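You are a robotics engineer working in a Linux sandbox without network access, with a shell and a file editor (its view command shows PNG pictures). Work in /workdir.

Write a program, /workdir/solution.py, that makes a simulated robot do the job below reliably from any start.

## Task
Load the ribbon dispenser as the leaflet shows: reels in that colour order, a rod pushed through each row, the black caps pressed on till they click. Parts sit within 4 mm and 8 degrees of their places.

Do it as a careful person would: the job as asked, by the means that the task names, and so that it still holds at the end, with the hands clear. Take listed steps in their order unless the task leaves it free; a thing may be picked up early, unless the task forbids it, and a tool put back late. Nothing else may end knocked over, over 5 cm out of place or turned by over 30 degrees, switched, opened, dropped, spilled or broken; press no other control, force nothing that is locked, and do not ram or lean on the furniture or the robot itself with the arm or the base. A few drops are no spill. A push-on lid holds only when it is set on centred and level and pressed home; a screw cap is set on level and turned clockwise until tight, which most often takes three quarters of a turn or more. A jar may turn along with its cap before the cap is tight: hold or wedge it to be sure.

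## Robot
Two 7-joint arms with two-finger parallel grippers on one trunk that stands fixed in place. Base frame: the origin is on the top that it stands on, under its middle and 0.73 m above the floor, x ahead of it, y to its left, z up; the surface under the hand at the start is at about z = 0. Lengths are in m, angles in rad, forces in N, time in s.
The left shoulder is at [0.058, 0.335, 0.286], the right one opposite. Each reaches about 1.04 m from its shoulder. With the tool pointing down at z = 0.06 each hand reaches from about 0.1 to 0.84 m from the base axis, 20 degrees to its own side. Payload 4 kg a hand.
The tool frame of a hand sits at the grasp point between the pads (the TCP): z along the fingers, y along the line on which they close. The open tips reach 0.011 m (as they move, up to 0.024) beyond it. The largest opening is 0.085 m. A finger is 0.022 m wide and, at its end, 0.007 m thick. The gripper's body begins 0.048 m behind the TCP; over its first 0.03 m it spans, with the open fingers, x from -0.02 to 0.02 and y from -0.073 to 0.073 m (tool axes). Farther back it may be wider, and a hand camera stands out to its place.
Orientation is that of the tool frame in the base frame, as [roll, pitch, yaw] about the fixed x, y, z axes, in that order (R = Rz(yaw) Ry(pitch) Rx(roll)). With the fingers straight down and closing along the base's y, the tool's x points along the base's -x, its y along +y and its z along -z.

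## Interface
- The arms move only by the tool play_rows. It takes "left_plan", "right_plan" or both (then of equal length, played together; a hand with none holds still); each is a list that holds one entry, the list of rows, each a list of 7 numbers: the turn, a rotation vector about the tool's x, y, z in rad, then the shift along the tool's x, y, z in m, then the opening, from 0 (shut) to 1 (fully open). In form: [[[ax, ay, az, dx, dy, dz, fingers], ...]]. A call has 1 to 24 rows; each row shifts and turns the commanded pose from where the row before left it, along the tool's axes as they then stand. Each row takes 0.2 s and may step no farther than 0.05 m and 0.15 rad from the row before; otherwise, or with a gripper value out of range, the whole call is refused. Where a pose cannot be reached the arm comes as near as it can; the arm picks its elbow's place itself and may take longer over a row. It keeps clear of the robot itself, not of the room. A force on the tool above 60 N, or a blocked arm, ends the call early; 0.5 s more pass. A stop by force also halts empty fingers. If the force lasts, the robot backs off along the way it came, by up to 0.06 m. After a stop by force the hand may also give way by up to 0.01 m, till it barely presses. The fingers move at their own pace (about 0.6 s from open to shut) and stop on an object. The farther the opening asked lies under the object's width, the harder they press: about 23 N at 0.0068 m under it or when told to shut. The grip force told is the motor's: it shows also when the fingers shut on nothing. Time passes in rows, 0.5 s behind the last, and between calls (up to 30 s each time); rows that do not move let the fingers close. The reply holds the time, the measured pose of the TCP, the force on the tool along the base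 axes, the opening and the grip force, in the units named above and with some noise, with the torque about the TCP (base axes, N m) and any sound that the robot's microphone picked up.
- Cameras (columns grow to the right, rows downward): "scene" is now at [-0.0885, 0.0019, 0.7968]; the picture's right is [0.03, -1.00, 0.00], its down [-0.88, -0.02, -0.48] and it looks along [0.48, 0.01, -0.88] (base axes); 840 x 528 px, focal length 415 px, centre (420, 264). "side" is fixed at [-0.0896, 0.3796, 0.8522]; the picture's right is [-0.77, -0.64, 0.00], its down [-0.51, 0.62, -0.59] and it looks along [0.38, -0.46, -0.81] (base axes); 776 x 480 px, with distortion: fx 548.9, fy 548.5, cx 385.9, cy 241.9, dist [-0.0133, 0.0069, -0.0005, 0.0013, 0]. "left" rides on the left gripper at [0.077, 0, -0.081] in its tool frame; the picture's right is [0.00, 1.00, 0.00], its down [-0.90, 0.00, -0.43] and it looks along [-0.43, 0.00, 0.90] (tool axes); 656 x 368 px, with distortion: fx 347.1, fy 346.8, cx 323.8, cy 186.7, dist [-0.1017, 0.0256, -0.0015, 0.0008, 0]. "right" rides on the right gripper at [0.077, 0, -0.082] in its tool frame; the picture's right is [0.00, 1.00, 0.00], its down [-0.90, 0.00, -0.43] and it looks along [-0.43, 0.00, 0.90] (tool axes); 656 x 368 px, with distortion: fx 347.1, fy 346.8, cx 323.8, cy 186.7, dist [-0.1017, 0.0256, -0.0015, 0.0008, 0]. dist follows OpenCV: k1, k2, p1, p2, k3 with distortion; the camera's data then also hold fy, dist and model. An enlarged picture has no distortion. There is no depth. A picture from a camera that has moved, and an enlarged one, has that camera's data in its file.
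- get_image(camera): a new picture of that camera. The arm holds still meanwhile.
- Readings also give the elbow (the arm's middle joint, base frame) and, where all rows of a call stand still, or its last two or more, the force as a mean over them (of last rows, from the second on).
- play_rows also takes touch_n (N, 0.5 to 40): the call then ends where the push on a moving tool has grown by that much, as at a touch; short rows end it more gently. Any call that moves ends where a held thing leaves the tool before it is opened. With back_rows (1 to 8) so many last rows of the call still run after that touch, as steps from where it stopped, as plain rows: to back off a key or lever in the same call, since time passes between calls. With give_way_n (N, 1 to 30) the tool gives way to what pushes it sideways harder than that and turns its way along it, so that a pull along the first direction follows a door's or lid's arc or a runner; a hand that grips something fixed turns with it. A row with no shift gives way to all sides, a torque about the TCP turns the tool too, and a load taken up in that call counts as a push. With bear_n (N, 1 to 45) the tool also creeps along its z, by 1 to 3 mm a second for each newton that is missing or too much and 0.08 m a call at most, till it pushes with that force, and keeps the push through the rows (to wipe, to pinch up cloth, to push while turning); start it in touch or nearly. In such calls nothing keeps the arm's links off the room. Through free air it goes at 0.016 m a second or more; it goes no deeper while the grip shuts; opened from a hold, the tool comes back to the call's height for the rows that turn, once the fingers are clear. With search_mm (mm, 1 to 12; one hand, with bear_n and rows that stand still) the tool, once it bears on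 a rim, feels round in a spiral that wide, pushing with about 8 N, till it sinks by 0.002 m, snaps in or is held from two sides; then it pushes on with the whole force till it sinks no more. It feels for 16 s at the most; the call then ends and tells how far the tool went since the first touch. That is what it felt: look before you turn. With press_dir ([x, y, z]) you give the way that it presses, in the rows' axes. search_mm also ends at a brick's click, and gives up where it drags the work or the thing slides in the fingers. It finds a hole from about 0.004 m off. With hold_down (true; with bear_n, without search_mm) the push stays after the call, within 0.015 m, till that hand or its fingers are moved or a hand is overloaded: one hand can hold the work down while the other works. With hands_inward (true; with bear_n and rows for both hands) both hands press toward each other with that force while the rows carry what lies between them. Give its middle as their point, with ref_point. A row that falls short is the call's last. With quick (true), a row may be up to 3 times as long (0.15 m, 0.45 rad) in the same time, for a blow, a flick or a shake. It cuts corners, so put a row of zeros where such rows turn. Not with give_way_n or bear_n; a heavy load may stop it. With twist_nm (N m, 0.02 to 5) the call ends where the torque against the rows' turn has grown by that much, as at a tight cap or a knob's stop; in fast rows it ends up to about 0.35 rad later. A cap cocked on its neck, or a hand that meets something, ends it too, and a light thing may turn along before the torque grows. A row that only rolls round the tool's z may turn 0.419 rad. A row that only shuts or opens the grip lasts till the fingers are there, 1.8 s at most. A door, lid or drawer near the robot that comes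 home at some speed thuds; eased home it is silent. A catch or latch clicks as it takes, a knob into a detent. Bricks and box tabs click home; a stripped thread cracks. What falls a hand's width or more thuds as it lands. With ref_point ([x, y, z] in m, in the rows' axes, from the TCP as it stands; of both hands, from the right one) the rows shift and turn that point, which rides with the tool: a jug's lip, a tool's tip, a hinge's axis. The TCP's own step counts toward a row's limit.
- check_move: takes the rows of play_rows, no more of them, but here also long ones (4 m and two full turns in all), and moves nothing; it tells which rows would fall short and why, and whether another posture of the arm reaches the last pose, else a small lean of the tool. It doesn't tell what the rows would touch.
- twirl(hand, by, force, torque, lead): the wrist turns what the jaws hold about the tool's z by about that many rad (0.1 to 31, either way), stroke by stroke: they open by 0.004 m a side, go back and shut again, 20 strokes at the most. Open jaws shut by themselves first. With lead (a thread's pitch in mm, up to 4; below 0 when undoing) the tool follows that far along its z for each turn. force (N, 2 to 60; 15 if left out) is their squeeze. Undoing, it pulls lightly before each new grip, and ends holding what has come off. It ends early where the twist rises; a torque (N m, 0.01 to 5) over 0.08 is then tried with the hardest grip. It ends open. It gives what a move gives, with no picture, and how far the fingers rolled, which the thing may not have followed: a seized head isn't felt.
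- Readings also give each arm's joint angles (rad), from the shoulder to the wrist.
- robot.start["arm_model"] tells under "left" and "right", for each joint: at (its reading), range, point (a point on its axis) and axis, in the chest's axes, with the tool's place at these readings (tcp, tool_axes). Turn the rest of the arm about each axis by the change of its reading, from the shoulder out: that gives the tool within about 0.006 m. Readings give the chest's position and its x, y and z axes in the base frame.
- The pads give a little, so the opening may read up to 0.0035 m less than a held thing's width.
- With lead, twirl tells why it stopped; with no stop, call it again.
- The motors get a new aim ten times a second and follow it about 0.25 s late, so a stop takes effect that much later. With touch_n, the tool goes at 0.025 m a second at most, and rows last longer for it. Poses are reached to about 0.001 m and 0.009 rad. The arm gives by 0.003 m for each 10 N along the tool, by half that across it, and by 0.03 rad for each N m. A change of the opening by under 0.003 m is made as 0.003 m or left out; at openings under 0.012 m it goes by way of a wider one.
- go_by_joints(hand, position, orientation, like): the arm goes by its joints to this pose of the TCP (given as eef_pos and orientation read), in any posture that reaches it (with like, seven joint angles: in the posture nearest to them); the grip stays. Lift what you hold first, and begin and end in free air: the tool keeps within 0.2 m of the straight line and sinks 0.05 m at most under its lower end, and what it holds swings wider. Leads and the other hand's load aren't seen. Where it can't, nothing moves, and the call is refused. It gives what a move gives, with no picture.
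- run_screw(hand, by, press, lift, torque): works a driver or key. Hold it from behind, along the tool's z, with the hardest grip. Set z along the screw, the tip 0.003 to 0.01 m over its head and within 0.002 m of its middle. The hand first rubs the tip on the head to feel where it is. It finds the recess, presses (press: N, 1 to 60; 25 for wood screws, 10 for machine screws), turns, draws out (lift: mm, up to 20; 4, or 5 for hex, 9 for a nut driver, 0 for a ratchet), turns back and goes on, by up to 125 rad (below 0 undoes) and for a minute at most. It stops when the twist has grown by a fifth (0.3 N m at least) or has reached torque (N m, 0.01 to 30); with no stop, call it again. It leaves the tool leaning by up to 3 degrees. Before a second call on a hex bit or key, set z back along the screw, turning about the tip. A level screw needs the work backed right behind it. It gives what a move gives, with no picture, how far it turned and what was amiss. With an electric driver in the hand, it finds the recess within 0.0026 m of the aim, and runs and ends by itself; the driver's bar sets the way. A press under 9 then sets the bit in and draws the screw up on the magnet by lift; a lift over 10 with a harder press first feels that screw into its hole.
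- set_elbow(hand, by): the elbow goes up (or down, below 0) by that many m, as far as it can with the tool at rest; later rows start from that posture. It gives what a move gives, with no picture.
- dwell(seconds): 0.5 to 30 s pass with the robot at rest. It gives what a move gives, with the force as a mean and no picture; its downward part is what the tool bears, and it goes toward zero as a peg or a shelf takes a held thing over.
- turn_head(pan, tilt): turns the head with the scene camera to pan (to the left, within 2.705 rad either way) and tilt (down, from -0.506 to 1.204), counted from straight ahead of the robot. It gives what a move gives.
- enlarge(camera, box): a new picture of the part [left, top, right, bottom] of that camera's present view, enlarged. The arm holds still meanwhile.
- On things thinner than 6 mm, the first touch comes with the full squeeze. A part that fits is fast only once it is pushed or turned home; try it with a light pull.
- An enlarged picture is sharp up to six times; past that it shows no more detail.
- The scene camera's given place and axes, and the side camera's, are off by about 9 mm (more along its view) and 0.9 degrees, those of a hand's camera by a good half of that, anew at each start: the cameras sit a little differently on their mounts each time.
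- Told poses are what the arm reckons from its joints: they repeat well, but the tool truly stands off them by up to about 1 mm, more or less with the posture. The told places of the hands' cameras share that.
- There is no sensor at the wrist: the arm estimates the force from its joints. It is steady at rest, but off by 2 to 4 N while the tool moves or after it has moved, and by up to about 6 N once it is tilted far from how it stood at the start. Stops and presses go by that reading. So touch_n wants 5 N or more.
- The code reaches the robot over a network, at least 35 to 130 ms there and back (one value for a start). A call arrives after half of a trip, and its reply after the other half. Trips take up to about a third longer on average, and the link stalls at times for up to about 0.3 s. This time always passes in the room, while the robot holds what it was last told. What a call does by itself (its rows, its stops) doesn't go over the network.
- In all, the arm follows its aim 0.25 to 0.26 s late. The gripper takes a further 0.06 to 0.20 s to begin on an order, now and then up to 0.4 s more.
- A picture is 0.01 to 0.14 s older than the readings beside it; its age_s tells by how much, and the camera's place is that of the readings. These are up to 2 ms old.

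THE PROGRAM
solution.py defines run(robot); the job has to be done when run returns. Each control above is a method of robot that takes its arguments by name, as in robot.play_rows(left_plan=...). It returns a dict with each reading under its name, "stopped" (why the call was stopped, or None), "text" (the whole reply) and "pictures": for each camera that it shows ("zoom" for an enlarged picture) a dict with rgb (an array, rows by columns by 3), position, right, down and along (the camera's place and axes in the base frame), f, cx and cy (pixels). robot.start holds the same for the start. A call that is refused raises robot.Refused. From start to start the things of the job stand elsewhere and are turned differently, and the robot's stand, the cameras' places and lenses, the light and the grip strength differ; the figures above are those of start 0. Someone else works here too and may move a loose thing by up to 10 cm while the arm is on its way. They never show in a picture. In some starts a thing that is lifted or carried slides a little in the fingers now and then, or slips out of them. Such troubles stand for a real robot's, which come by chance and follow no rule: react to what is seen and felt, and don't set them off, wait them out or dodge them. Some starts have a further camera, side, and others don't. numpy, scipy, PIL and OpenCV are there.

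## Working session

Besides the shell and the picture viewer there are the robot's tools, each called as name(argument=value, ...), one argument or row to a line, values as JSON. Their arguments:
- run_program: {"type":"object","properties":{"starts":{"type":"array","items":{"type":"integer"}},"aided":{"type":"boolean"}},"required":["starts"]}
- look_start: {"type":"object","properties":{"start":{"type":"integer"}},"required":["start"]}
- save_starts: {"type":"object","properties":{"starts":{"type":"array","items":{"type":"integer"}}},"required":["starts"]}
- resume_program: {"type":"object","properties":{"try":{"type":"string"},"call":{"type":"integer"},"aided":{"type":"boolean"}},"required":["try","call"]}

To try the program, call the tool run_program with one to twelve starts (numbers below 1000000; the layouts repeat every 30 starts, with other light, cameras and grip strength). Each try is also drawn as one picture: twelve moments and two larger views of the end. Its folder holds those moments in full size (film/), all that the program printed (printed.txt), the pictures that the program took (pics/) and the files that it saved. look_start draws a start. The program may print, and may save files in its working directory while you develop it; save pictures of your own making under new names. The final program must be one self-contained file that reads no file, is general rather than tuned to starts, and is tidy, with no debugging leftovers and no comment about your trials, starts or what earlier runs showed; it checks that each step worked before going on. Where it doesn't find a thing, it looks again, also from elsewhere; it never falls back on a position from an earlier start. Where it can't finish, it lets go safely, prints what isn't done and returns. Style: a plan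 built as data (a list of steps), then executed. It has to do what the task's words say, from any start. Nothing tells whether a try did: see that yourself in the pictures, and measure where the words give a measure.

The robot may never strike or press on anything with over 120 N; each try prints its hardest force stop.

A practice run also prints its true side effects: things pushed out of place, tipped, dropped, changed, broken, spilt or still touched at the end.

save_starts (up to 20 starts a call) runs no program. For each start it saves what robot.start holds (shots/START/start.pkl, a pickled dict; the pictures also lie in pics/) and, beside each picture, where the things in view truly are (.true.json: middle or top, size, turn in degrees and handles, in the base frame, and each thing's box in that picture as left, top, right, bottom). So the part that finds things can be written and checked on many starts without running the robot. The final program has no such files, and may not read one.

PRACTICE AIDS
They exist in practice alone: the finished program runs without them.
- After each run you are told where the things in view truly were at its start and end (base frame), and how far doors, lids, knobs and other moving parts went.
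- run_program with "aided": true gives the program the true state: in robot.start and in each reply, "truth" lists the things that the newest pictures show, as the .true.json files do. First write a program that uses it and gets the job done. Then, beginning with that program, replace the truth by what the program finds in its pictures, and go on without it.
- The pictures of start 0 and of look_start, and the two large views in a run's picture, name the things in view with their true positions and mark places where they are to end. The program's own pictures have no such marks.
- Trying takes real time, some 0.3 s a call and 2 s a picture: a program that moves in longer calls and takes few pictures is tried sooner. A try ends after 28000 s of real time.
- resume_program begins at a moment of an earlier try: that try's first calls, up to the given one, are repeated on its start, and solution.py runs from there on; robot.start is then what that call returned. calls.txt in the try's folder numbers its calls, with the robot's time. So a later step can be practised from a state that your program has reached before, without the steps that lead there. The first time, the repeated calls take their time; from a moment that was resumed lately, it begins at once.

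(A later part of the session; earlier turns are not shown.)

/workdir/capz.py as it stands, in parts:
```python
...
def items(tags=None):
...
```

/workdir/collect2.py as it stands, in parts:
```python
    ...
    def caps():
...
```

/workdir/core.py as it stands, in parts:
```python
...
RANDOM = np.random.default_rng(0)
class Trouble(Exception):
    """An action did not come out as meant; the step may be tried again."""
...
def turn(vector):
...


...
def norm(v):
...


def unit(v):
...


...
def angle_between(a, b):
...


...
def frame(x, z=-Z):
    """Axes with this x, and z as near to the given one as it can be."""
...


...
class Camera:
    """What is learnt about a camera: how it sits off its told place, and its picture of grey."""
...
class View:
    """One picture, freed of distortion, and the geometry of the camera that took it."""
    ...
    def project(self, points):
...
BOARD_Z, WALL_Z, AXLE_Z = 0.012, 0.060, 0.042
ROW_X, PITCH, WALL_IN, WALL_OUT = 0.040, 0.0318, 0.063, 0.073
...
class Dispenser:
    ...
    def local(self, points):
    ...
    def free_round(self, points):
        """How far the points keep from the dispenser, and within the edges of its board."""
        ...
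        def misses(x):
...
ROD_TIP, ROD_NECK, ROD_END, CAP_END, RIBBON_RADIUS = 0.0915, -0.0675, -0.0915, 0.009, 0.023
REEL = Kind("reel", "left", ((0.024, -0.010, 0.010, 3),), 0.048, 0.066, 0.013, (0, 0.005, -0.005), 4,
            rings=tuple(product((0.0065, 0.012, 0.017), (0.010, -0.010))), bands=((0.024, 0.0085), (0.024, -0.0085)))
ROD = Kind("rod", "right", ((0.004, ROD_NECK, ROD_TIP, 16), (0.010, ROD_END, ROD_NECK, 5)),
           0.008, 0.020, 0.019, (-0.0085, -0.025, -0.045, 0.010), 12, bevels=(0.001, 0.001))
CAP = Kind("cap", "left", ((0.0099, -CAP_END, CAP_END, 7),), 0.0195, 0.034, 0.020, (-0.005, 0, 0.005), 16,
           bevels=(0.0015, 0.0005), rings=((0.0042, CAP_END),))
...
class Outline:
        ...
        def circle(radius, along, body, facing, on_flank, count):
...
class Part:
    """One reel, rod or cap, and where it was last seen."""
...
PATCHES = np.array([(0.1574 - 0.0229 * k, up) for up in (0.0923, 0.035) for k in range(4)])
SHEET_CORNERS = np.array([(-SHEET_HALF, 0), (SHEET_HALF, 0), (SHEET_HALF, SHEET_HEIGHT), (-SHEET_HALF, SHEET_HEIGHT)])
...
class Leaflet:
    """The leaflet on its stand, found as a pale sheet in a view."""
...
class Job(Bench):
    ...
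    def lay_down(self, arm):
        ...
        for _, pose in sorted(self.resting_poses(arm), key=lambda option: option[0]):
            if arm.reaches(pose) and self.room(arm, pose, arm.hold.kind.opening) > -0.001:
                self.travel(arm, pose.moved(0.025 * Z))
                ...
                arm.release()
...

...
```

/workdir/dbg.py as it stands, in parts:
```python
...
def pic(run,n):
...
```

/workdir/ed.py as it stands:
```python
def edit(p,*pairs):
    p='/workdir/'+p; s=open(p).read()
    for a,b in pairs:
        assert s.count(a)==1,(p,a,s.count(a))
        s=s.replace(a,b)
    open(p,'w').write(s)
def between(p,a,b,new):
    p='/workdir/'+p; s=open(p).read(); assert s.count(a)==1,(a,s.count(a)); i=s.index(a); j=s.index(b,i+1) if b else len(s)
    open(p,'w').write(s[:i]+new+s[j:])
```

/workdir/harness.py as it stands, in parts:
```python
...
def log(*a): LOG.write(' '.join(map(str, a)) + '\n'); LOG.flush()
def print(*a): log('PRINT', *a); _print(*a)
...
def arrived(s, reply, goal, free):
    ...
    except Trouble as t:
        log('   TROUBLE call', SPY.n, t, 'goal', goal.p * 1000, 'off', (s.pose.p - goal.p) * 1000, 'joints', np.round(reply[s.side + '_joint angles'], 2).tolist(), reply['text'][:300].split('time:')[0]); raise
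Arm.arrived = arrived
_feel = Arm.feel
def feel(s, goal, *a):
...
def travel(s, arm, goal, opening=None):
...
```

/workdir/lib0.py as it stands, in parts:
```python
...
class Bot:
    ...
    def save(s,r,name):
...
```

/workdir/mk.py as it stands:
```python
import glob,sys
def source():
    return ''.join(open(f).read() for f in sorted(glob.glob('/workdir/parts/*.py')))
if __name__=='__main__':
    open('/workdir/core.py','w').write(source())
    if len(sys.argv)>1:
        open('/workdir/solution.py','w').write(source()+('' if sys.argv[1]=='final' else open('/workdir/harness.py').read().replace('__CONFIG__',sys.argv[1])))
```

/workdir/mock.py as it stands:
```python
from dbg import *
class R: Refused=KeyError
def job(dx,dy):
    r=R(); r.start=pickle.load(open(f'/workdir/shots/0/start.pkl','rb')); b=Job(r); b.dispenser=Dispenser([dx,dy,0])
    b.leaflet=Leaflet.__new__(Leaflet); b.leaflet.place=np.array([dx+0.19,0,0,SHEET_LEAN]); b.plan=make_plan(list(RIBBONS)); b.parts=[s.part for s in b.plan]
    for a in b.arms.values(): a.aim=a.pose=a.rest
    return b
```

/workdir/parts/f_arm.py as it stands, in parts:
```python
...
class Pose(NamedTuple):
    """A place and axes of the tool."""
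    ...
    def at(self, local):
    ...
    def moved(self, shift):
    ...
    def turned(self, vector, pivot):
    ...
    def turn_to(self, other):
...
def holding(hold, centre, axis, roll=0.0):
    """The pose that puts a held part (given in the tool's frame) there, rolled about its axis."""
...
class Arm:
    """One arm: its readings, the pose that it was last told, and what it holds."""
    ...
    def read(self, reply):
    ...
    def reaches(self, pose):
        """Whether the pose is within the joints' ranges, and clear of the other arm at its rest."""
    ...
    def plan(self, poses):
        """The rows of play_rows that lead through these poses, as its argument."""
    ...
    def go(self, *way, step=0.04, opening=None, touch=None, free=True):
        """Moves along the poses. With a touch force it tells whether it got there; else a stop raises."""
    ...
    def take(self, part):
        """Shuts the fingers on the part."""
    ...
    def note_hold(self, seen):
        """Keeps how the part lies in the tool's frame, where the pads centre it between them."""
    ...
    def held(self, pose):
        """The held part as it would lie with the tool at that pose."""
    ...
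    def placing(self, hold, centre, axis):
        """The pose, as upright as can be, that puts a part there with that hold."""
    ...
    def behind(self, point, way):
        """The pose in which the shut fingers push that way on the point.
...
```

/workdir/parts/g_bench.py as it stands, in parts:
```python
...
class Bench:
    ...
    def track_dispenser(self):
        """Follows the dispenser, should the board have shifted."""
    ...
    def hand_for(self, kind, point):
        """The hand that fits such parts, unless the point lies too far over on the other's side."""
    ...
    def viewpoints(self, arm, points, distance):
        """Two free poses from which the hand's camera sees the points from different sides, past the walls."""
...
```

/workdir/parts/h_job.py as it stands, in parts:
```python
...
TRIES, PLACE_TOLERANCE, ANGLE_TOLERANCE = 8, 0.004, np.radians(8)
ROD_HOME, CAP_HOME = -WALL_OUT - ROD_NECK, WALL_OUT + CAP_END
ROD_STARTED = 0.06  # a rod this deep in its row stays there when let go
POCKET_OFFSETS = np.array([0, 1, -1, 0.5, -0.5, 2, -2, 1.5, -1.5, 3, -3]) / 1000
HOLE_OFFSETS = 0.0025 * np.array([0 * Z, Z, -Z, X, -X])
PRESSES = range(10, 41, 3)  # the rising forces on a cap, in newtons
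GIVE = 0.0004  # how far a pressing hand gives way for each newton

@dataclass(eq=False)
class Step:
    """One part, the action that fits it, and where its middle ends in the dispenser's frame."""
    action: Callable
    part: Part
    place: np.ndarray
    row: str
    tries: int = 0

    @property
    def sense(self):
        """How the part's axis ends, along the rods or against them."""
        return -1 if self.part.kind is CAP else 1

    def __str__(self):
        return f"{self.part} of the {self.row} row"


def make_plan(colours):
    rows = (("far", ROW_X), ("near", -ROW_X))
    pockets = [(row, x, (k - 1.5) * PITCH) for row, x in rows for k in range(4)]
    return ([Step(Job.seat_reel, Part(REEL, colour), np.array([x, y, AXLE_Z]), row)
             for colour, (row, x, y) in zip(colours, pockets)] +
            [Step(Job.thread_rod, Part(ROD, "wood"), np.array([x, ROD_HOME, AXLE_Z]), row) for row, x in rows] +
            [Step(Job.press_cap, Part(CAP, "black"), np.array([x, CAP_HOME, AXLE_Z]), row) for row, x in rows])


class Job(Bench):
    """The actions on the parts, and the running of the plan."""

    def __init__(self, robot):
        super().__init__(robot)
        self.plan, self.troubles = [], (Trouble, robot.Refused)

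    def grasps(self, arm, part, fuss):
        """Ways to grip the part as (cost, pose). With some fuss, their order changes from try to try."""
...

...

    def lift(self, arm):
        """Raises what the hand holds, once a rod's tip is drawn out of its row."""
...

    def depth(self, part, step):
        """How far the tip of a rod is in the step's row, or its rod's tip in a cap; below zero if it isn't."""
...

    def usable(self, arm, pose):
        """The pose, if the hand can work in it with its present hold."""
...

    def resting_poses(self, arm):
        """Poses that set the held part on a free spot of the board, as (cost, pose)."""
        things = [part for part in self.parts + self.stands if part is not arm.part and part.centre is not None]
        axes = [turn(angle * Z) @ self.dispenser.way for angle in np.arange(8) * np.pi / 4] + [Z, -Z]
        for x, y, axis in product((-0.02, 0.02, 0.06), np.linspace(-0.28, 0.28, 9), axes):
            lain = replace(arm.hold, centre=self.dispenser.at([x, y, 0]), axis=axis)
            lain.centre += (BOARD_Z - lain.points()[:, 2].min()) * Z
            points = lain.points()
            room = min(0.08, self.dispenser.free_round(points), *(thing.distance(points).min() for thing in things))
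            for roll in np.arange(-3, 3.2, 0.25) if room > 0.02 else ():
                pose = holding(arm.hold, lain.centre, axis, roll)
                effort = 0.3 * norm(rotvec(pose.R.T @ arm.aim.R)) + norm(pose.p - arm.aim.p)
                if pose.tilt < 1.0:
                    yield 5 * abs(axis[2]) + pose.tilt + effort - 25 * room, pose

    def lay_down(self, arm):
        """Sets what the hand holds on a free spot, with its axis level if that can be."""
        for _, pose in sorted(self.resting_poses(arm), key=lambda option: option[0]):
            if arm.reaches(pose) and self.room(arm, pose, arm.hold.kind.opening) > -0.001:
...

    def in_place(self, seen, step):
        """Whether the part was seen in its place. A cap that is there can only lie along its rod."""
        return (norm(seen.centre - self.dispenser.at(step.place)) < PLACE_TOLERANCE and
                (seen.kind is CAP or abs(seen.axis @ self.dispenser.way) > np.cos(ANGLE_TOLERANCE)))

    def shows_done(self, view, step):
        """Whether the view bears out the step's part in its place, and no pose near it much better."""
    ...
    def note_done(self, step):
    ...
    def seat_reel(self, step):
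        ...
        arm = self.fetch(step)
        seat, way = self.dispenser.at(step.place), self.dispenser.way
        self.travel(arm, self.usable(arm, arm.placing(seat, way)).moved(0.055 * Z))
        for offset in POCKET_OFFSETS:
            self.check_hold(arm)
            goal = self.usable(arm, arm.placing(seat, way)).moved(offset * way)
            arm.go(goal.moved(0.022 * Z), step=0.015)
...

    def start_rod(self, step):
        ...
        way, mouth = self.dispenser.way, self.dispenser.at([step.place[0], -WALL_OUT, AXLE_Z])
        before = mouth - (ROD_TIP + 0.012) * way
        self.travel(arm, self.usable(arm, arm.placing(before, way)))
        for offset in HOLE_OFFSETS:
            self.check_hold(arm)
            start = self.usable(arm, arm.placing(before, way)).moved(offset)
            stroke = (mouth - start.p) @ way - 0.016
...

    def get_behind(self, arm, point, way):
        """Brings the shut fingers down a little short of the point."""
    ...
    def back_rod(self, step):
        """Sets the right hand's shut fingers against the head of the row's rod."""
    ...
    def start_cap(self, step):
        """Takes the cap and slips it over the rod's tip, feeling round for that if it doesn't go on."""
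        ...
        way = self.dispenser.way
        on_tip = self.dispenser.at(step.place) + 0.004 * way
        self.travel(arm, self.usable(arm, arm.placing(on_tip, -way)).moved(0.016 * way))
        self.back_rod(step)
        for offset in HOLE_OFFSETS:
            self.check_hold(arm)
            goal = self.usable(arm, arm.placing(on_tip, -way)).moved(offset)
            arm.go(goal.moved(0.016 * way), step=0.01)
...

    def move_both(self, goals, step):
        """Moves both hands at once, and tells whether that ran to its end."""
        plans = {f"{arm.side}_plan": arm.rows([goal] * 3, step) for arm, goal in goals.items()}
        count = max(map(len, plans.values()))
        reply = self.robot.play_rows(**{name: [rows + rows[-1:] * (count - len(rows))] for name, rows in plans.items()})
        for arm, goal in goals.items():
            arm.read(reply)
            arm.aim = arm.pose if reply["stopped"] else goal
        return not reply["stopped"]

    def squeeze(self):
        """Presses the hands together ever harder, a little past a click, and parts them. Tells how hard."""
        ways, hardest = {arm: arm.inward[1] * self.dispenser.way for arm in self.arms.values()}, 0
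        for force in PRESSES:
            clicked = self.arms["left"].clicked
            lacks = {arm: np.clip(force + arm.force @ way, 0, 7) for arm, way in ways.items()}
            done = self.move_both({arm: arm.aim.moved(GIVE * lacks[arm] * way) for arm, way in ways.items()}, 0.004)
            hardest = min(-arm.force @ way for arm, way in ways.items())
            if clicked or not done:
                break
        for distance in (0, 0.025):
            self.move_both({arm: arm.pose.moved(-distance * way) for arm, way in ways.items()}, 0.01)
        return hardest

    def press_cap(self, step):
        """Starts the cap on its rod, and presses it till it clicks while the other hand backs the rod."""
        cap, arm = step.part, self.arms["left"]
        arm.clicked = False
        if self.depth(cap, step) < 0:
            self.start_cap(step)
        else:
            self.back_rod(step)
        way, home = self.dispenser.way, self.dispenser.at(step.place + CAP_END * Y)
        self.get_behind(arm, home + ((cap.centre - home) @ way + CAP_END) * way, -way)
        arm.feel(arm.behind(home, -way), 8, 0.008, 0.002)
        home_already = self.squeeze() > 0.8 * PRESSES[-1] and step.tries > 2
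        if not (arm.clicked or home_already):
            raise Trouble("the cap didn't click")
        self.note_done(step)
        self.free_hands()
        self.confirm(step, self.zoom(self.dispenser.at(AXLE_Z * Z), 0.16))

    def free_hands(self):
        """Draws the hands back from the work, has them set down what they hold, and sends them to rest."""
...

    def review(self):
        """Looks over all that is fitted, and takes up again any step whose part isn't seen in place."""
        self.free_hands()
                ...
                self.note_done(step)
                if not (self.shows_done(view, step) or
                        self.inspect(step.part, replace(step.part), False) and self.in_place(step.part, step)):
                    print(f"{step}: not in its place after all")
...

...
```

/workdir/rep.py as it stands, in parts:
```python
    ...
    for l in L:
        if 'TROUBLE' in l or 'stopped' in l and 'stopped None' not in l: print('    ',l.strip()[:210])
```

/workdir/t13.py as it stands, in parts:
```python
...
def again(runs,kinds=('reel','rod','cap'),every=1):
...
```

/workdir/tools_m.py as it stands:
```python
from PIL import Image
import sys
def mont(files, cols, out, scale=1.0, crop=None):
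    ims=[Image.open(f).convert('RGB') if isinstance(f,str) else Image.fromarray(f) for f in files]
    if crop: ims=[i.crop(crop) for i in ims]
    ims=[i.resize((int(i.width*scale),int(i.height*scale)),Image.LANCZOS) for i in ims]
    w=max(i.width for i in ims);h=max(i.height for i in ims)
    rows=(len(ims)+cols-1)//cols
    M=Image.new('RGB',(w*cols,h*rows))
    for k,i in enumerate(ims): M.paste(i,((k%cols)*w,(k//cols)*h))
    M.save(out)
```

```bash
cd /workdir && python3 - <<'E'
from ed import *
between('parts/h_job.py','@dataclass(eq=False)\nclass Step:','class Job(Bench):','''@dataclass(eq=False)
class Step:
    """One part and the action that fits it. Places are those of its middle, in the dispenser's frame."""
    action: Callable
    part: Part
    row: str
    brought: np.ndarray  # where the hand brings it
    place: np.ndarray  # where it ends
    tries: int = 0

    @property
    def sense(self):
        """How the part's axis ends, along the rods or against them."""
        return -1 if self.part.kind is CAP else 1

    def __str__(self):
        return f"{self.part} of the {self.row} row"


def make_plan(colours):
    """The job as a list of steps: the reels in these colours, then the rods, then the caps."""
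    rows = (("far", np.array([ROW_X, 0, AXLE_Z])), ("near", np.array([-ROW_X, 0, AXLE_Z])))
    pockets = [(row, middle + (k - 1.5) * PITCH * Y) for row, middle in rows for k in range(4)]
    return ([Step(Job.seat_reel, Part(REEL, colour), row, pocket, pocket)
             for colour, (row, pocket) in zip(colours, pockets)] +
            [Step(Job.thread_rod, Part(ROD, "wood"), row, middle + ROD_BEFORE * Y, middle + ROD_HOME * Y)
             for row, middle in rows] +
            [Step(Job.press_cap, Part(CAP, "black"), row, middle + CAP_STARTED * Y, middle + CAP_HOME * Y)
             for row, middle in rows])


''')
between('parts/h_job.py','    def grasps(self, arm, part, fuss):','    def lift(self, arm):','''    def bringing(self, step, hold):
        """The pose in which its own hand brings the step's part with that hold, or None if the hold won't do."""
        arm = self.arms[hold.kind.hand]
        pose = arm.placing(hold, self.dispenser.at(step.brought), step.sense * self.dispenser.way)
        if abs(hold.axis[2]) < 0.4 and arm.reaches(pose) and self.room(arm, pose, hold.kind.width, step.part) > -0.0005:
            return pose

    def usable(self, arm, step):
        """The pose in which the hand brings the step's part with its present hold."""
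        pose = self.bringing(step, arm.hold)
        if pose is None or arm.side != step.part.kind.hand:
            raise Trouble(f"the {step.part} needs a better grip")
        return pose

    def grasps(self, arm, step):
        """Ways to grip the step's part as (cost, pose). After some tries, their order changes from try to try."""
        part, kind, fuss = step.part, step.part.kind, 0.5 * max(0, step.tries - 2)
        pitches = np.arange(-1, 2) if kind is ROD else np.arange(-10, 11)
        for way, pitch, (rank, along) in product((1, -1), 0.155 * pitches, enumerate(kind.grips)):
            axis = way * np.array([np.cos(pitch), 0, np.sin(pitch)])
            hold = Part(kind, part.colour, kind.depth * Z - along * axis, axis)
            upright = holding(hold, part.centre, part.axis)
            cost = 3 * abs(pitch) + 0.4 * rank + 2 * (self.bringing(step, hold) is None)
            for roll in np.arange(-31, 32) * 0.1:
                pose = upright.turned(roll * part.axis, part.centre)
                if pose.tilt < 1:
                    yield cost + pose.tilt + 0.2 * angle_between(pose.R[:, 0], arm.inward) + fuss * RANDOM.random(), pose

    def best_grasp(self, arm, step):
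        """The grasp that costs least, where each millimetre of room that it lacks counts too."""
        kind, best, least = step.part.kind, None, np.inf
        for cost, pose in sorted(self.grasps(arm, step), key=lambda option: option[0]):
            if cost < least and arm.reaches(pose) and arm.reaches(pose.back(0.05)):
                room = min(self.room(arm, pose.back(back), opening, step.part)
                           for back, opening in ((0, kind.width), (0, kind.opening), (0.025, kind.opening)))
                cost += 1500 * max(0, 0.0008 - room)
                if room > -0.003 and cost < least:
                    best, least = pose, cost
        if best is None:
            raise Trouble(f"the fingers can't get at the {step.part}")
        return best

    def fetch(self, step):
        """Grips the step's part and takes it out of where it lies."""
        part = step.part
        arm = self.hand_for(part.kind, part.centre)
        self.misses.append(replace(part))
        pose = self.best_grasp(arm, step)
        self.travel(arm, pose.back(0.055), part.kind.opening)
        arm.go(pose.back(0.03))
        if not arm.feel(pose, 8, 0.002):
            raise Trouble(f"something is in the way to the {part}")
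        arm.take(part)
        self.misses.pop()
        self.lift(arm)
        self.track_dispenser()
        return arm

''')
between('parts/h_job.py','''    def usable(self, arm, pose):''','    def lay_down(self, arm):','''    def resting_poses(self, arm):
        """Poses that set the held part on a free spot of the board where its own hand gets at it, as (cost, pose)."""
        things = [part for part in self.parts + self.stands if part is not arm.part and part.centre is not None]
        axes = [turn(angle * Z) @ self.dispenser.way for angle in np.arange(8) * np.pi / 4] + [Z, -Z]
        own = self.arms[arm.part.kind.hand]
        for x, y, side, axis in product((-0.09, -0.04, 0.01, 0.05, 0.095), (0.11, 0.15, 0.21, 0.27), (1, -1), axes):
            lain = replace(arm.hold, centre=self.dispenser.at([x, side * y, 0]), axis=axis)
            lain.centre += (BOARD_Z - lain.points()[:, 2].min()) * Z
            points = lain.points()
            room = min(0.04, self.dispenser.free_round(points), *(thing.distance(points).min() for thing in things))
            if room > 0.015 and own.reaches(Pose(lain.centre, own.rest.R)) and self.hand_for(lain.kind, lain.centre) is own:
                for roll in np.arange(-3, 3.2, 0.25):
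                    pose = holding(arm.hold, lain.centre, axis, roll)
                    effort = 0.3 * pose.turn_to(arm.aim) + 3 * norm(pose.p - arm.aim.p)
                    if pose.tilt < 1:
                        yield 5 * abs(axis[2]) + pose.tilt + effort - 25 * room, pose

''')
edit('parts/h_job.py',
('ROD_HOME, CAP_HOME = -WALL_OUT - ROD_NECK, WALL_OUT + CAP_END\n','''ROD_HOME, CAP_HOME = -WALL_OUT - ROD_NECK, WALL_OUT + CAP_END
ROD_BEFORE, CAP_STARTED = -WALL_OUT - ROD_TIP - 0.012, CAP_HOME + 0.004
'''),
('''        seat, way = self.dispenser.at(step.place), self.dispenser.way
        self.travel(arm, self.usable(arm, arm.placing(seat, way)).moved(0.055 * Z))
''','''        self.travel(arm, self.usable(arm, step).moved(0.055 * Z))
'''),
('self.usable(arm, arm.placing(seat, way)).moved(offset * way)','self.usable(arm, step).moved(offset * self.dispenser.way)'),
('''        before = mouth - (ROD_TIP + 0.012) * way
        self.travel(arm, self.usable(arm, arm.placing(before, way)))
''','''        self.travel(arm, self.usable(arm, step))
'''),
('self.usable(arm, arm.placing(before, way)).moved(offset)','self.usable(arm, step).moved(offset)'),
('''        on_tip = self.dispenser.at(step.place) + 0.004 * way
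        self.travel(arm, self.usable(arm, arm.placing(on_tip, -way)).moved(0.016 * way))
''','''        self.travel(arm, self.usable(arm, step).moved(0.016 * way))
'''),
('self.usable(arm, arm.placing(on_tip, -way)).moved(offset)','self.usable(arm, step).moved(offset)'),
('''        """Whether the part was seen in its place. A cap that is there can only lie along its rod."""
        return (norm(seen.centre - self.dispenser.at(step.place)) < PLACE_TOLERANCE and
                (seen.kind is CAP or abs(seen.axis @ self.dispenser.way) > np.cos(ANGLE_TOLERANCE)))
''','''        return (norm(seen.centre - self.dispenser.at(step.place)) < PLACE_TOLERANCE and
                abs(seen.axis @ self.dispenser.way) > np.cos(ANGLE_TOLERANCE))
'''),
('''        """Looks over all that is fitted, and takes up again any step whose part isn't seen in place."""''',
'''        """Looks over the fitted reels and rods, and takes up again any step whose part isn't seen in place."""'''),
('''                if not (self.shows_done(view, step) or
''','''                if not (step.part.kind is CAP or self.shows_done(view, step) or
'''))
between('parts/h_job.py','    def move_both(self, goals, step):','    def free_hands(self):','''    def move_both(self, goals, step):
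        """Moves both hands at once and lets them settle. Tells whether that ran to its end."""
        paths = {arm: arm.path([goal], step) for arm, goal in goals.items()}
        count, plans = max(map(len, paths.values())) + 2, {}
        for arm, path in paths.items():
            plans |= arm.plan(path + path[-1:] * (count - len(path)))
        reply = self.robot.play_rows(**plans)
        for arm, goal in goals.items():
            arm.read(reply)
            arm.aim = arm.pose if reply["stopped"] else goal
        return not reply["stopped"]

    def squeeze(self):
        """Presses the hands together along the rods, ever harder till just past a click, and parts them again."""
        ways = {arm: arm.inward[1] * self.dispenser.way for arm in self.arms.values()}
        for force in PRESSES:
            clicked = self.arms["left"].clicked
            goals = {arm: arm.aim.moved(GIVE * np.clip(force + arm.force @ way, 0, 7) * way) for arm, way in ways.items()}
            if not self.move_both(goals, 0.004) or clicked:
                break
        for distance in (0, 0.025):
            self.move_both({arm: arm.pose.moved(-distance * way) for arm, way in ways.items()}, 0.01)

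    def press_cap(self, step):
        """Starts the cap on its rod, and presses it till it clicks while the other hand backs the rod."""
        cap, arm = step.part, self.arms["left"]
        arm.clicked = False
        if self.depth(cap, step) < 0:
            self.start_cap(step)
        else:
            self.back_rod(step)
        way = self.dispenser.way
        home = self.dispenser.at(step.place + CAP_END * Y + HOLE_OFFSETS[(step.tries - 1) % len(HOLE_OFFSETS)])
        self.get_behind(arm, home + ((cap.centre - home) @ way + CAP_END) * way, -way)
        arm.feel(arm.behind(home, -way), 8, 0.008, 0.002)
        self.squeeze()
        if not arm.clicked:
            raise Trouble("the cap didn't click")
        self.note_done(step)
        self.free_hands()

''')
s=open('harness.py').read()
s=s.replace("reply['text'][:300].split('time:')[0]); raise","[v for k, v in reply.items() if 'out of reach' in k], 'F', s.force); raise")
s=s.replace("_feel = Arm.feel","""_str = Arm.straighten
def straighten(s):
    if STEP: log('   STRAIGHTEN call', SPY.n + 1, s.side, np.round(s.joints, 2).tolist())
    _str(s)
Arm.straighten = straighten
_feel = Arm.feel""")
open('harness.py','w').write(s)
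s=open('rep.py').read().replace("if 'TROUBLE' in l or","if 'TROUBLE' in l and 'slipped' not in l or 'STRAIGHTEN' in l or")
open('rep.py','w').write(s)
E
python3 mk.py; cat > t21.py <<'E'
from mock import *
import time
for dx,dy in ((.285,-.02),(.335,.08),(.285,-.12),(.335,-.12)):
  b=job(dx,dy); D=b.dispenser
  for k,p in enumerate(b.parts[:8]): p.centre=D.at([(-.043,.052)[k%2],.16+.052*(k//2),.036]); p.axis=-Y
  for p,x in zip(b.parts[8:10],(-.082,-.124)): p.centre=D.at([x,-.218,.027]); p.axis=unit(Y-.02*Z)
  for p,y in zip(b.parts[10:],(.124,.179)): p.centre=D.at([-.113,y,.022]); p.axis=unit(-Y+.04*Z)
  b.stands=[replace(p) for p in b.parts]
  for s in b.plan:
    arm=b.hand_for(s.part.kind,s.part.centre); t=time.time(); pose=b.best_grasp(arm,s); t=time.time()-t
    nv=len(b.viewpoints(arm,s.part.points(),.16+1.1*s.part.kind.reach))
    arm.pose=arm.aim=pose; arm.part=s.part; arm.note_hold(s.part); ok=b.bringing(s,arm.hold) is not None
    line=[dx,dy,str(s),'%.1fs'%t,'tilt %.2f'%pose.tilt,arm.hold.centre*1000,arm.hold.axis.round(2).tolist(),ok,nv]
    if s in (b.plan[0],b.plan[7],b.plan[8],b.plan[10],b.plan[11]):
      for ax in ([arm.hold.axis]+([unit(X+Z)] if s.part.kind is not ROD else [])):
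        arm.hold.axis=ax; t=time.time()
        for c,p in sorted(b.resting_poses(arm),key=lambda o:o[0]):
          if arm.reaches(p) and b.room(arm,p,s.part.kind.opening)>-.001: h=arm.held(p); line+=['| lay',D.local(h.centre)[:2]*1000,h.axis,'%.2f %.1fs'%(p.tilt,time.time()-t)]; break
        else: line+=['| none']
    arm.part=None; b.note_done(s); v=b.viewpoints(arm,s.part.points(),.16+1.1*s.part.kind.reach)
    if len(line)>9 or not ok or nv<2 or len(v)<2: print(*line,len(v))
E
python3 t21.py
```

```text
0.285 -0.02 red reel of the far row 0.2s tilt 0.00 [ 0.  0. 13.] [1.0, 0.0, 0.0] True 2 | lay [-40. 110.] [-0. -1.  0.] 0.00 0.4s | lay [  10. -150.] [-0. -1. -0.] 0.82 0.4s 2
0.285 -0.02 pink reel of the near row 0.2s tilt 0.00 [ 0.  0. 13.] [1.0, 0.0, 0.0] True 2 | lay [ 50. 110.] [-0. -1.  0.] 0.00 0.4s | lay [  50. -150.] [-0. -1. -0.] 0.82 0.4s 2
0.285 -0.02 wood rod of the far row 0.1s tilt 0.30 [ 8.5 -0.  19. ] [1.0, 0.0, -0.0] True 2 | lay [  10. -210.] [ 0.  1. -0.] 0.00 0.9s 2
0.285 -0.02 black cap of the far row 0.2s tilt 0.11 [ 5. -0. 20.] [1.0, 0.0, 0.0] True 2 | lay [ 10. 110.] [-0. -1.  0.] 0.00 0.7s | lay [ 10. 110.] [-0. -0. -1.] 0.79 0.8s 2
0.285 -0.02 black cap of the near row 0.2s tilt 0.15 [ 4.9 -0.  19.2] [0.99, 0.0, -0.15] True 2 | lay [-40. 110.] [-0. -1.  0.] 0.16 0.7s | lay [ 95. 110.] [ 0. -0. -1.] 0.79 0.8s 2
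0.335 0.08 red reel of the far row 0.2s tilt 0.00 [ 0.  0. 13.] [1.0, 0.0, 0.0] True 2 | lay [-40. 110.] [-0. -1.  0.] 0.00 0.6s | lay [ 50. 110.] [-0. -1. -0.] 0.82 0.6s 2
0.335 0.08 pink reel of the near row 0.2s tilt 0.00 [ 0.  0. 13.] [1.0, 0.0, 0.0] True 2 | lay [ 50. 110.] [-0. -1.  0.] 0.00 0.6s | lay [ 50. 110.] [-0. -1. -0.] 0.82 0.6s 2
0.335 0.08 wood rod of the far row 0.1s tilt 0.02 [ 8.5  0.  19. ] [1.0, 0.0, 0.0] True 2 | lay [  10. -210.] [ 0.  1. -0.] 0.00 0.9s 2
0.335 0.08 black cap of the far row 0.2s tilt 0.20 [ 5. -0. 20.] [1.0, 0.0, 0.0] True 2 | lay [ 10. 110.] [-0. -1. -0.] 0.00 1.0s | lay [ 10. 110.] [-0. -0. -1.] 0.79 1.2s 2
0.335 0.08 black cap of the near row 0.5s tilt 0.30 [ 5. -0. 20.] [1.0, -0.0, 0.0] True 2 | lay [-40. 110.] [-0. -1.  0.] 0.00 0.9s | lay [ 95. 110.] [ 0. -0. -1.] 0.79 1.1s 2
0.285 -0.12 red reel of the far row 0.2s tilt 0.00 [ 0.  0. 13.] [1.0, 0.0, 0.0] True 2 | lay [-40. 110.] [-0. -1.  0.] 0.00 0.3s | lay [ 50. 110.] [-0. -1. -0.] 0.82 0.3s 2
0.285 -0.12 pink reel of the near row 0.2s tilt 0.00 [ 0.  0. 13.] [1.0, 0.0, 0.0] True 2 | lay [ 50. 110.] [-0. -1.  0.] 0.00 0.3s | lay [ 50. 110.] [-0. -1. -0.] 0.82 0.3s 2
0.285 -0.12 wood rod of the far row 0.1s tilt 0.40 [ 8.5 -0.  19. ] [1.0, 0.0, 0.0] True 2 | lay [  50. -210.] [0. 1. 0.] 0.00 0.9s 2
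0.285 -0.12 black cap of the far row 0.2s tilt 0.04 [ 5.  0. 20.] [1.0, 0.0, 0.0] True 2 | lay [ 10. 110.] [-0. -1. -0.] 0.00 0.5s | lay [ 10. 110.] [-0. -0. -1.] 0.79 0.6s 2
0.285 -0.12 black cap of the near row 0.2s tilt 0.04 [ 5.  0. 20.] [1.0, 0.0, 0.0] True 2 | lay [-40. 110.] [-0. -1. -0.] 0.00 0.5s | lay [ 95. 110.] [ 0. -0. -1.] 0.79 0.6s 2
0.335 -0.12 red reel of the far row 0.2s tilt 0.00 [ 0.  0. 13.] [1.0, 0.0, 0.0] True 2 | lay [-40. 110.] [-0. -1.  0.] 0.00 0.3s | lay [ 50. 110.] [-0. -1. -0.] 0.82 0.3s 2
0.335 -0.12 pink reel of the near row 0.2s tilt 0.00 [ 0.  0. 13.] [1.0, 0.0, 0.0] True 2 | lay [ 50. 110.] [-0. -1.  0.] 0.00 0.3s | lay [ 50. 110.] [-0. -1. -0.] 0.82 0.3s 2
0.335 -0.12 wood rod of the far row 0.1s tilt 0.20 [ 8.5  0.  19. ] [1.0, -0.0, 0.0] True 2 | lay [  10. -210.] [0. 1. 0.] 0.00 0.9s 2
0.335 -0.12 black cap of the far row 0.2s tilt 0.04 [ 5.  0. 20.] [1.0, 0.0, 0.0] True 2 | lay [ 10. 110.] [-0. -1. -0.] 0.00 0.5s | lay [ 10. 110.] [-0. -0. -1.] 0.79 0.6s 2
0.335 -0.12 black cap of the near row 0.2s tilt 0.04 [ 5.  0. 20.] [1.0, 0.0, 0.0] True 2 | lay [-90. 270.] [-0. -1. -0.] 0.00 0.5s | lay [-40. 110.] [ 0.  0. -1.] 0.79 0.6s 2
```

```bash
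cd /workdir && python3 - <<'E'
from ed import *
edit('parts/h_job.py',('self.room(arm, pose, arm.hold.kind.opening) > -0.001','self.room(arm, pose.moved(0.003 * Z), arm.hold.kind.opening) > 0'))
E
python3 mk.py "{'random':(2,1,2),'spin':0.15}" && python3 -m pyflakes core.py
```

```text
python3.13: No module named pyflakes
```

run_program(
  starts=[2,3,6,21],
  aided=true,
)

```text
start 2: the program ran to its end; ended at 1351 s after 796 calls; force stops 4, the hardest at 60 N; side effects: none; picture: runs/029_start2/film.png
truly, at the start (base frame, m): green ribbon reel middle [0.242, 0.296, 0.036], turned 0.0 degrees; teal ribbon reel middle [0.337, 0.14, 0.036], turned 0.0 degrees; blue ribbon reel middle [0.242, 0.192, 0.036], turned 0.0 degrees; purple ribbon reel middle [0.337, 0.244, 0.036], turned 0.0 degrees; wooden rod middle [0.203, -0.238, 0.027], turned -157.0 degrees; pink ribbon reel middle [0.242, 0.244, 0.036], turned 0.0 degrees; red ribbon reel middle [0.337, 0.296, 0.036], turned 0.0 degrees; orange ribbon reel middle [0.242, 0.14, 0.036], turned 0.0 degrees; yellow ribbon reel middle [0.337, 0.192, 0.036], turned 0.0 degrees; wooden rod middle [0.161, -0.238, 0.027], turned -157.0 degrees; black end cap middle [0.172, 0.104, 0.022], turned 0.0 degrees; black end cap middle [0.172, 0.159, 0.022], turned 0.0 degrees; ribbon leaflet middle [0.558, 0.0, 0.133], turned -89.0 degrees; ribbon dispenser middle [0.285, -0.02, 0.036], turned -90.0 degrees; ribbon work board middle [0.275, -0.02, 0.013], turned -90.0 degrees
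truly, at the end (base frame, m): green ribbon reel middle [0.244, 0.029, 0.042], turned -180.0 degrees; teal ribbon reel middle [0.245, -0.003, 0.042], turned 0.0 degrees; blue ribbon reel middle [0.245, -0.035, 0.042], turned -180.0 degrees; purple ribbon reel middle [0.245, -0.067, 0.042], turned 0.0 degrees; wooden rod middle [0.325, -0.025, 0.041], turned -180.0 degrees; pink ribbon reel middle [0.324, 0.029, 0.042], turned -180.0 degrees; red ribbon reel middle [0.325, -0.003, 0.042], turned 0.0 degrees; orange ribbon reel middle [0.324, -0.035, 0.042], turned 0.0 degrees; yellow ribbon reel middle [0.326, -0.066, 0.042], turned 0.0 degrees; wooden rod middle [0.245, -0.025, 0.041], turned 0.0 degrees; black end cap middle [0.325, 0.064, 0.041], turned 180.0 degrees; black end cap middle [0.118, -0.013, 0.01], turned 14.0 degrees
orange reel of the far row: the orange reel slipped out of the fingers
orange reel of the far row: the orange reel needs a better grip
green reel of the near row: the green reel slipped out of the fingers
green reel of the near row: the fingers did not shut on the green reel as they should
wood rod of the near row: the wood rod slipped out of the fingers
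black cap of the far row: the black cap slipped out of the fingers
black cap of the near row: something is in the way to the black cap
black cap of the near row: something is in the way to the black cap
black cap of the near row: something is in the way to the black cap
black cap of the near row: the black cap is nowhere to be seen
black cap of the near row: something is in the way to the black cap
black cap of the near row: something is in the way to the black cap
black cap of the near row: the black cap needs a better grip
Once more: the black cap slipped out of the fingers
black cap of the near row: the fingers can't get at the black cap
Stopped: the black cap of the near row failed 8 times
Not done: black cap of the near row

start 3: the program ran to its end; ended at 897 s after 515 calls; force stops 0; side effects: none; picture: runs/029_start3/film.png
truly, at the start (base frame, m): green ribbon reel middle [0.292, 0.396, 0.036], turned 0.0 degrees; teal ribbon reel middle [0.387, 0.24, 0.036], turned 0.0 degrees; blue ribbon reel middle [0.292, 0.292, 0.036], turned 0.0 degrees; purple ribbon reel middle [0.387, 0.344, 0.036], turned 0.0 degrees; wooden rod middle [0.253, -0.138, 0.027], turned -157.0 degrees; pink ribbon reel middle [0.292, 0.344, 0.036], turned 0.0 degrees; red ribbon reel middle [0.387, 0.396, 0.036], turned 0.0 degrees; orange ribbon reel middle [0.292, 0.24, 0.036], turned 0.0 degrees; yellow ribbon reel middle [0.387, 0.292, 0.036], turned 0.0 degrees; wooden rod middle [0.211, -0.138, 0.027], turned -157.0 degrees; black end cap middle [0.222, 0.204, 0.022], turned 0.0 degrees; black end cap middle [0.222, 0.259, 0.022], turned 0.0 degrees; ribbon dispenser middle [0.335, 0.08, 0.036], turned -90.0 degrees; ribbon leaflet middle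 [0.596, 0.028, 0.133], turned -93.0 degrees; ribbon work board middle [0.325, 0.08, 0.013], turned -90.0 degrees
truly, at the end (base frame, m): green ribbon reel middle [0.294, 0.128, 0.042], turned -180.0 degrees; teal ribbon reel middle [0.295, 0.097, 0.042], turned 0.0 degrees; blue ribbon reel middle [0.295, 0.065, 0.042], turned 180.0 degrees; purple ribbon reel middle [0.295, 0.033, 0.042], turned 0.0 degrees; wooden rod middle [0.375, 0.074, 0.041], turned -180.0 degrees; pink ribbon reel middle [0.374, 0.129, 0.042], turned 180.0 degrees; red ribbon reel middle [0.375, 0.097, 0.042], turned 0.0 degrees; orange ribbon reel middle [0.374, 0.065, 0.042], turned 0.0 degrees; yellow ribbon reel middle [0.376, 0.033, 0.042], turned 0.0 degrees; wooden rod middle [0.295, 0.074, 0.041], turned -180.0 degrees; black end cap middle [0.295, 0.163, 0.041], turned 0.0 degrees; black end cap middle [0.375, 0.163, 0.041], turned 0.0 degrees
red reel of the far row: the red reel slipped out of the fingers
red reel of the far row: the fingers did not shut on the red reel as they should
wood rod of the near row: the wood rod slipped out of the fingers
wood rod of the near row: the fingers did not shut on the wood rod as they should
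wood rod of the near row: the fingers did not shut on the wood rod as they should
black cap of the far row: the black cap slipped out of the fingers
black cap of the far row: the black cap needs a better grip
black cap of the near row: the black cap slipped out of the fingers
black cap of the near row: the left arm was stopped: stopped in row 5 (left hand): the arm was blocked; the commanded pose is now the measured one
black cap of the near row: the black cap needs a better grip
Done: the dispenser is loaded.

start 6: the program ran to its end; ended at 74 s after 64 calls; force stops 0; side effects: none; picture: runs/029_start6/film.png
truly, at the start (base frame, m): green ribbon reel middle [0.242, 0.196, 0.036], turned 0.0 degrees; teal ribbon reel middle [0.337, 0.04, 0.036], turned 0.0 degrees; blue ribbon reel middle [0.242, 0.092, 0.036], turned 0.0 degrees; purple ribbon reel middle [0.337, 0.144, 0.036], turned 0.0 degrees; wooden rod middle [0.203, -0.338, 0.027], turned -157.0 degrees; pink ribbon reel middle [0.242, 0.144, 0.036], turned 0.0 degrees; red ribbon reel middle [0.337, 0.196, 0.036], turned 0.0 degrees; orange ribbon reel middle [0.242, 0.04, 0.036], turned 0.0 degrees; yellow ribbon reel middle [0.337, 0.092, 0.036], turned 0.0 degrees; wooden rod middle [0.161, -0.338, 0.027], turned -157.0 degrees; black end cap middle [0.172, 0.004, 0.022], turned 0.0 degrees; black end cap middle [0.172, 0.059, 0.022], turned 0.0 degrees; ribbon leaflet middle [0.547, -0.096, 0.133], turned -85.0 degrees; ribbon dispenser middle [0.285, -0.12, 0.036], turned -90.0 degrees; ribbon work board middle [0.275, -0.12, 0.013], turned -90.0 degrees
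truly, at the end (base frame, m): green ribbon reel middle [0.242, 0.196, 0.036], turned 0.0 degrees; teal ribbon reel middle [0.337, 0.04, 0.036], turned 0.0 degrees; blue ribbon reel middle [0.242, 0.092, 0.036], turned 0.0 degrees; purple ribbon reel middle [0.337, 0.144, 0.036], turned 0.0 degrees; wooden rod middle [0.203, -0.338, 0.027], turned -157.0 degrees; pink ribbon reel middle [0.242, 0.144, 0.036], turned 0.0 degrees; red ribbon reel middle [0.337, 0.196, 0.036], turned 0.0 degrees; orange ribbon reel middle [0.242, 0.04, 0.036], turned 0.0 degrees; yellow ribbon reel middle [0.337, 0.092, 0.036], turned 0.0 degrees; wooden rod middle [0.161, -0.338, 0.027], turned -157.0 degrees; black end cap middle [0.172, 0.004, 0.022], turned 0.0 degrees; black end cap middle [0.172, 0.059, 0.022], turned 0.0 degrees; ribbon dispenser middle [0.285, -0.12, 0.036], turned -90.0 degrees; ribbon leaflet middle [0.547, -0.096, 0.133], turned -85.0 degrees
Once more: the leaflet's colours can't be made out
Once more: the leaflet's colours can't be made out
Stopped: the leaflet's colours can't be made out
Not done: the whole job

start 21: the program ran to its end; ended at 82 s after 64 calls; force stops 0; side effects: none; picture: runs/029_start21/film.png
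truly, at the start (base frame, m): green ribbon reel middle [0.292, 0.346, 0.036], turned 0.0 degrees; teal ribbon reel middle [0.387, 0.19, 0.036], turned 0.0 degrees; blue ribbon reel middle [0.292, 0.242, 0.036], turned 0.0 degrees; purple ribbon reel middle [0.387, 0.294, 0.036], turned 0.0 degrees; wooden rod middle [0.253, -0.187, 0.027], turned -157.0 degrees; pink ribbon reel middle [0.292, 0.294, 0.036], turned 0.0 degrees; red ribbon reel middle [0.387, 0.346, 0.036], turned 0.0 degrees; orange ribbon reel middle [0.292, 0.19, 0.036], turned 0.0 degrees; yellow ribbon reel middle [0.387, 0.242, 0.036], turned 0.0 degrees; wooden rod middle [0.211, -0.188, 0.027], turned -157.0 degrees; black end cap middle [0.222, 0.154, 0.022], turned 0.0 degrees; black end cap middle [0.222, 0.209, 0.022], turned 0.0 degrees; ribbon dispenser middle [0.335, 0.03, 0.036], turned -90.0 degrees; ribbon work board middle [0.325, 0.03, 0.013], turned -90.0 degrees; ribbon leaflet middle [0.582, -0.038, 0.133], turned -91.0 degrees
truly, at the end (base frame, m): green ribbon reel middle [0.292, 0.346, 0.036], turned 0.0 degrees; teal ribbon reel middle [0.387, 0.19, 0.036], turned 0.0 degrees; blue ribbon reel middle [0.292, 0.242, 0.036], turned 0.0 degrees; purple ribbon reel middle [0.387, 0.294, 0.036], turned 0.0 degrees; wooden rod middle [0.253, -0.187, 0.027], turned -157.0 degrees; pink ribbon reel middle [0.292, 0.294, 0.036], turned 0.0 degrees; red ribbon reel middle [0.387, 0.346, 0.036], turned 0.0 degrees; orange ribbon reel middle [0.292, 0.19, 0.036], turned 0.0 degrees; yellow ribbon reel middle [0.387, 0.242, 0.036], turned 0.0 degrees; wooden rod middle [0.211, -0.188, 0.027], turned -157.0 degrees; black end cap middle [0.222, 0.154, 0.022], turned 0.0 degrees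; black end cap middle [0.222, 0.209, 0.022], turned 0.0 degrees
Once more: the leaflet's colours can't be made out
Once more: the leaflet's colours can't be made out
Stopped: the leaflet's colours can't be made out
Not done: the whole job
```

```bash
cd /workdir; python3 rep.py 029 | cut -c1-250; cat runs/029_start6/log.txt | cut -c1-150|head -8; cat > t22.py <<'E'
from dbg import *
ims=[]
for run in ('029_start6','029_start21'):
    L=[l.split() for l in open(f'runs/{run}/calls.txt') if l.strip()[:1].isdigit()]
    N=[(int(l[0]),l[3]) for l in L if l[3] in('get_image','enlarge','turn_head')]; print(N[:24])
    ov=[n for n,k in N if k=='get_image'][0]; z=[n for n,k in N if k=='enlarge'][2]
    o=View(pic(run,ov),Camera('scene')); lf=Leaflet(o); print(lf.place,lf.score)
    for n in (ov,z):
        v=View(pic(run,n),Camera('scene')); im=np.uint8(255*(v.rgb/255)**.7).copy()
        for p in v.project(lf.at(np.r_[PATCHES,SHEET_CORNERS])): cv2.circle(im,tuple(int(x) for x in p),3,(255,0,0),-1)
        ims.append(cv2.resize(im,(700,440)))
Image.fromarray(np.vstack([np.hstack(ims[:2]),np.hstack(ims[2:])])).save('v/a.png')
E
python3 t22.py
```

```text
029_start2 insp 32-73 19-65 21-66 hold 56-65 38-39 50-50 done 40 46 - F0 feelF6 fit 56 78 82 82 snap 21.5 calls 796 t 1351.3 real 871
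     STRAIGHTEN call 438 left [0.99, -0.09, 1.15, 1.72, 0.08, 1.46, 1.72]
     call 484 heard None stopped stopped in row 20 (right hand): the force on the tool passed its limit at 60 N (the readings are from after the stop); the commanded pose is now the measured one
     call 485 heard None stopped stopped in row 12 (right hand): the force on the tool passed its limit at 60 N (the readings are from after the stop); the commanded pose is now the measured one
     call 486 heard None stopped stopped in row 6 (right hand): the force on the tool passed its limit at 60 N (the readings are from after the stop); the commanded pose is now the measured one
     call 487 heard None stopped stopped in row 6 (right hand): the force on the tool passed its limit at 60 N (the readings are from after the stop); the commanded pose is now the measured one
     STRAIGHTEN call 556 right [-1.54, 0.21, -1.53, 1.66, 0.2, 1.48, 1.56]
     STRAIGHTEN call 710 left [1.08, -0.1, 1.22, 1.72, 0.1, 1.46, 1.7]
     STRAIGHTEN call 760 left [1.29, -0.22, 1.29, 1.72, 0.21, 1.48, 1.55]
     STRAIGHTEN call 792 left [1.07, -0.11, 1.2, 1.73, 0.1, 1.45, 1.69]
029_start21 insp - - - hold - - - done - - - F0 feelF0 fit 73 73 72 77 snap calls 64 t 81.5 real 46
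029_start3 insp 46-70 41-67 28-63 hold 46-67 33-33 42-56 done 39 50 - F0 feelF2 fit 37 85 83 80 snap 19.6 17.6 calls 515 t 896.9 real 574
     STRAIGHTEN call 248 right [1.01, -0.1, 1.15, 1.73, 0.09, 1.45, 1.7]
     call 444 heard None stopped stopped in row 5 (left hand): the arm was blocked; the commanded pose is now the measured one
     PRINT black cap of the near row: the left arm was stopped: stopped in row 5 (left hand): the arm was blocked; the commanded pose is now the measured one
     TROUBLE call 446 the left arm fell short of its aim goal [340.  357.8 313.3] off [ -57.5 -120.5 -132. ] joints [-0.5, 1.96, -2.9, 2.32, 0.91, 2.05, 3.06] ['row 5 (row 5: joint 6, 7 at its end (1 is at the shoul
     STRAIGHTEN call 447 left [-0.5, 1.96, -2.9, 2.32, 0.91, 2.05, 3.06]
     STRAIGHTEN call 472 left [1.52, -0.45, 1.23, 1.73, 0.43, 1.58, 1.23]
     STRAIGHTEN call 513 right [-1.56, 0.26, -1.6, 1.67, 0.25, 1.48, 1.51]
029_start6 insp - - - hold - - - done - - - F0 feelF0 fit 33 75 79 76 snap calls 64 t 73.6 real 44
DROPS {'pink far': (0.2540388991588498, array([ 0.1,  0. , -0.1])), 'teal near': (0.9191054633475096, array([ 0.2,  0.1, -0. ])), 'wood far': (0.83467
   fit [7] scene 0.33 [ 281.6 -117.9    5.8] ([0.285, -0.12, 0.036], -90.0)
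   fit [10, 12, 14, 16, 18] right 0.75 [ 285.9 -119.5    0.4] ([0.285, -0.12, 0.036], -90.0)
   fit [22, 24, 26, 28, 30] left 0.79 [ 285.6 -120.3   -2.7] ([0.285, -0.12, 0.036], -90.0)
   fit [8] scene 0.76 [ 285.7 -120.4   -3. ] ([0.285, -0.12, 0.036], -90.0)
PRINT Once more: the leaflet's colours can't be made out
PRINT Once more: the leaflet's colours can't be made out
PRINT Stopped: the leaflet's colours can't be made out
[(5, 'turn_head'), (6, 'get_image'), (7, 'enlarge'), (8, 'enlarge'), (10, 'get_image'), (12, 'get_image'), (14, 'get_image'), (16, 'get_image'), (18, 'get_image'), (22, 'get_image'), (24, 'get_image'), (26, 'get_image'), (28, 'get_image'), (30, 'get_image'), (33, 'enlarge'), (34, 'turn_head'), (35, 'get_image'), (36, 'enlarge'), (37, 'turn_head'), (38, 'get_image'), (39, 'enlarge'), (40, 'turn_head'), (41, 'get_image'), (42, 'enlarge')]
[ 0.4 -0.1  0.1  0.6] 0.90746194
[(5, 'turn_head'), (6, 'get_image'), (7, 'enlarge'), (8, 'enlarge'), (10, 'get_image'), (12, 'get_image'), (14, 'get_image'), (16, 'get_image'), (18, 'get_image'), (22, 'get_image'), (24, 'get_image'), (26, 'get_image'), (28, 'get_image'), (30, 'get_image'), (33, 'enlarge'), (34, 'turn_head'), (35, 'get_image'), (36, 'enlarge'), (37, 'turn_head'), (38, 'get_image'), (39, 'enlarge'), (40, 'turn_head'), (41, 'get_image'), (42, 'enlarge')]
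[ 0.5 -0.  -0.   0.5] 0.77306795
```

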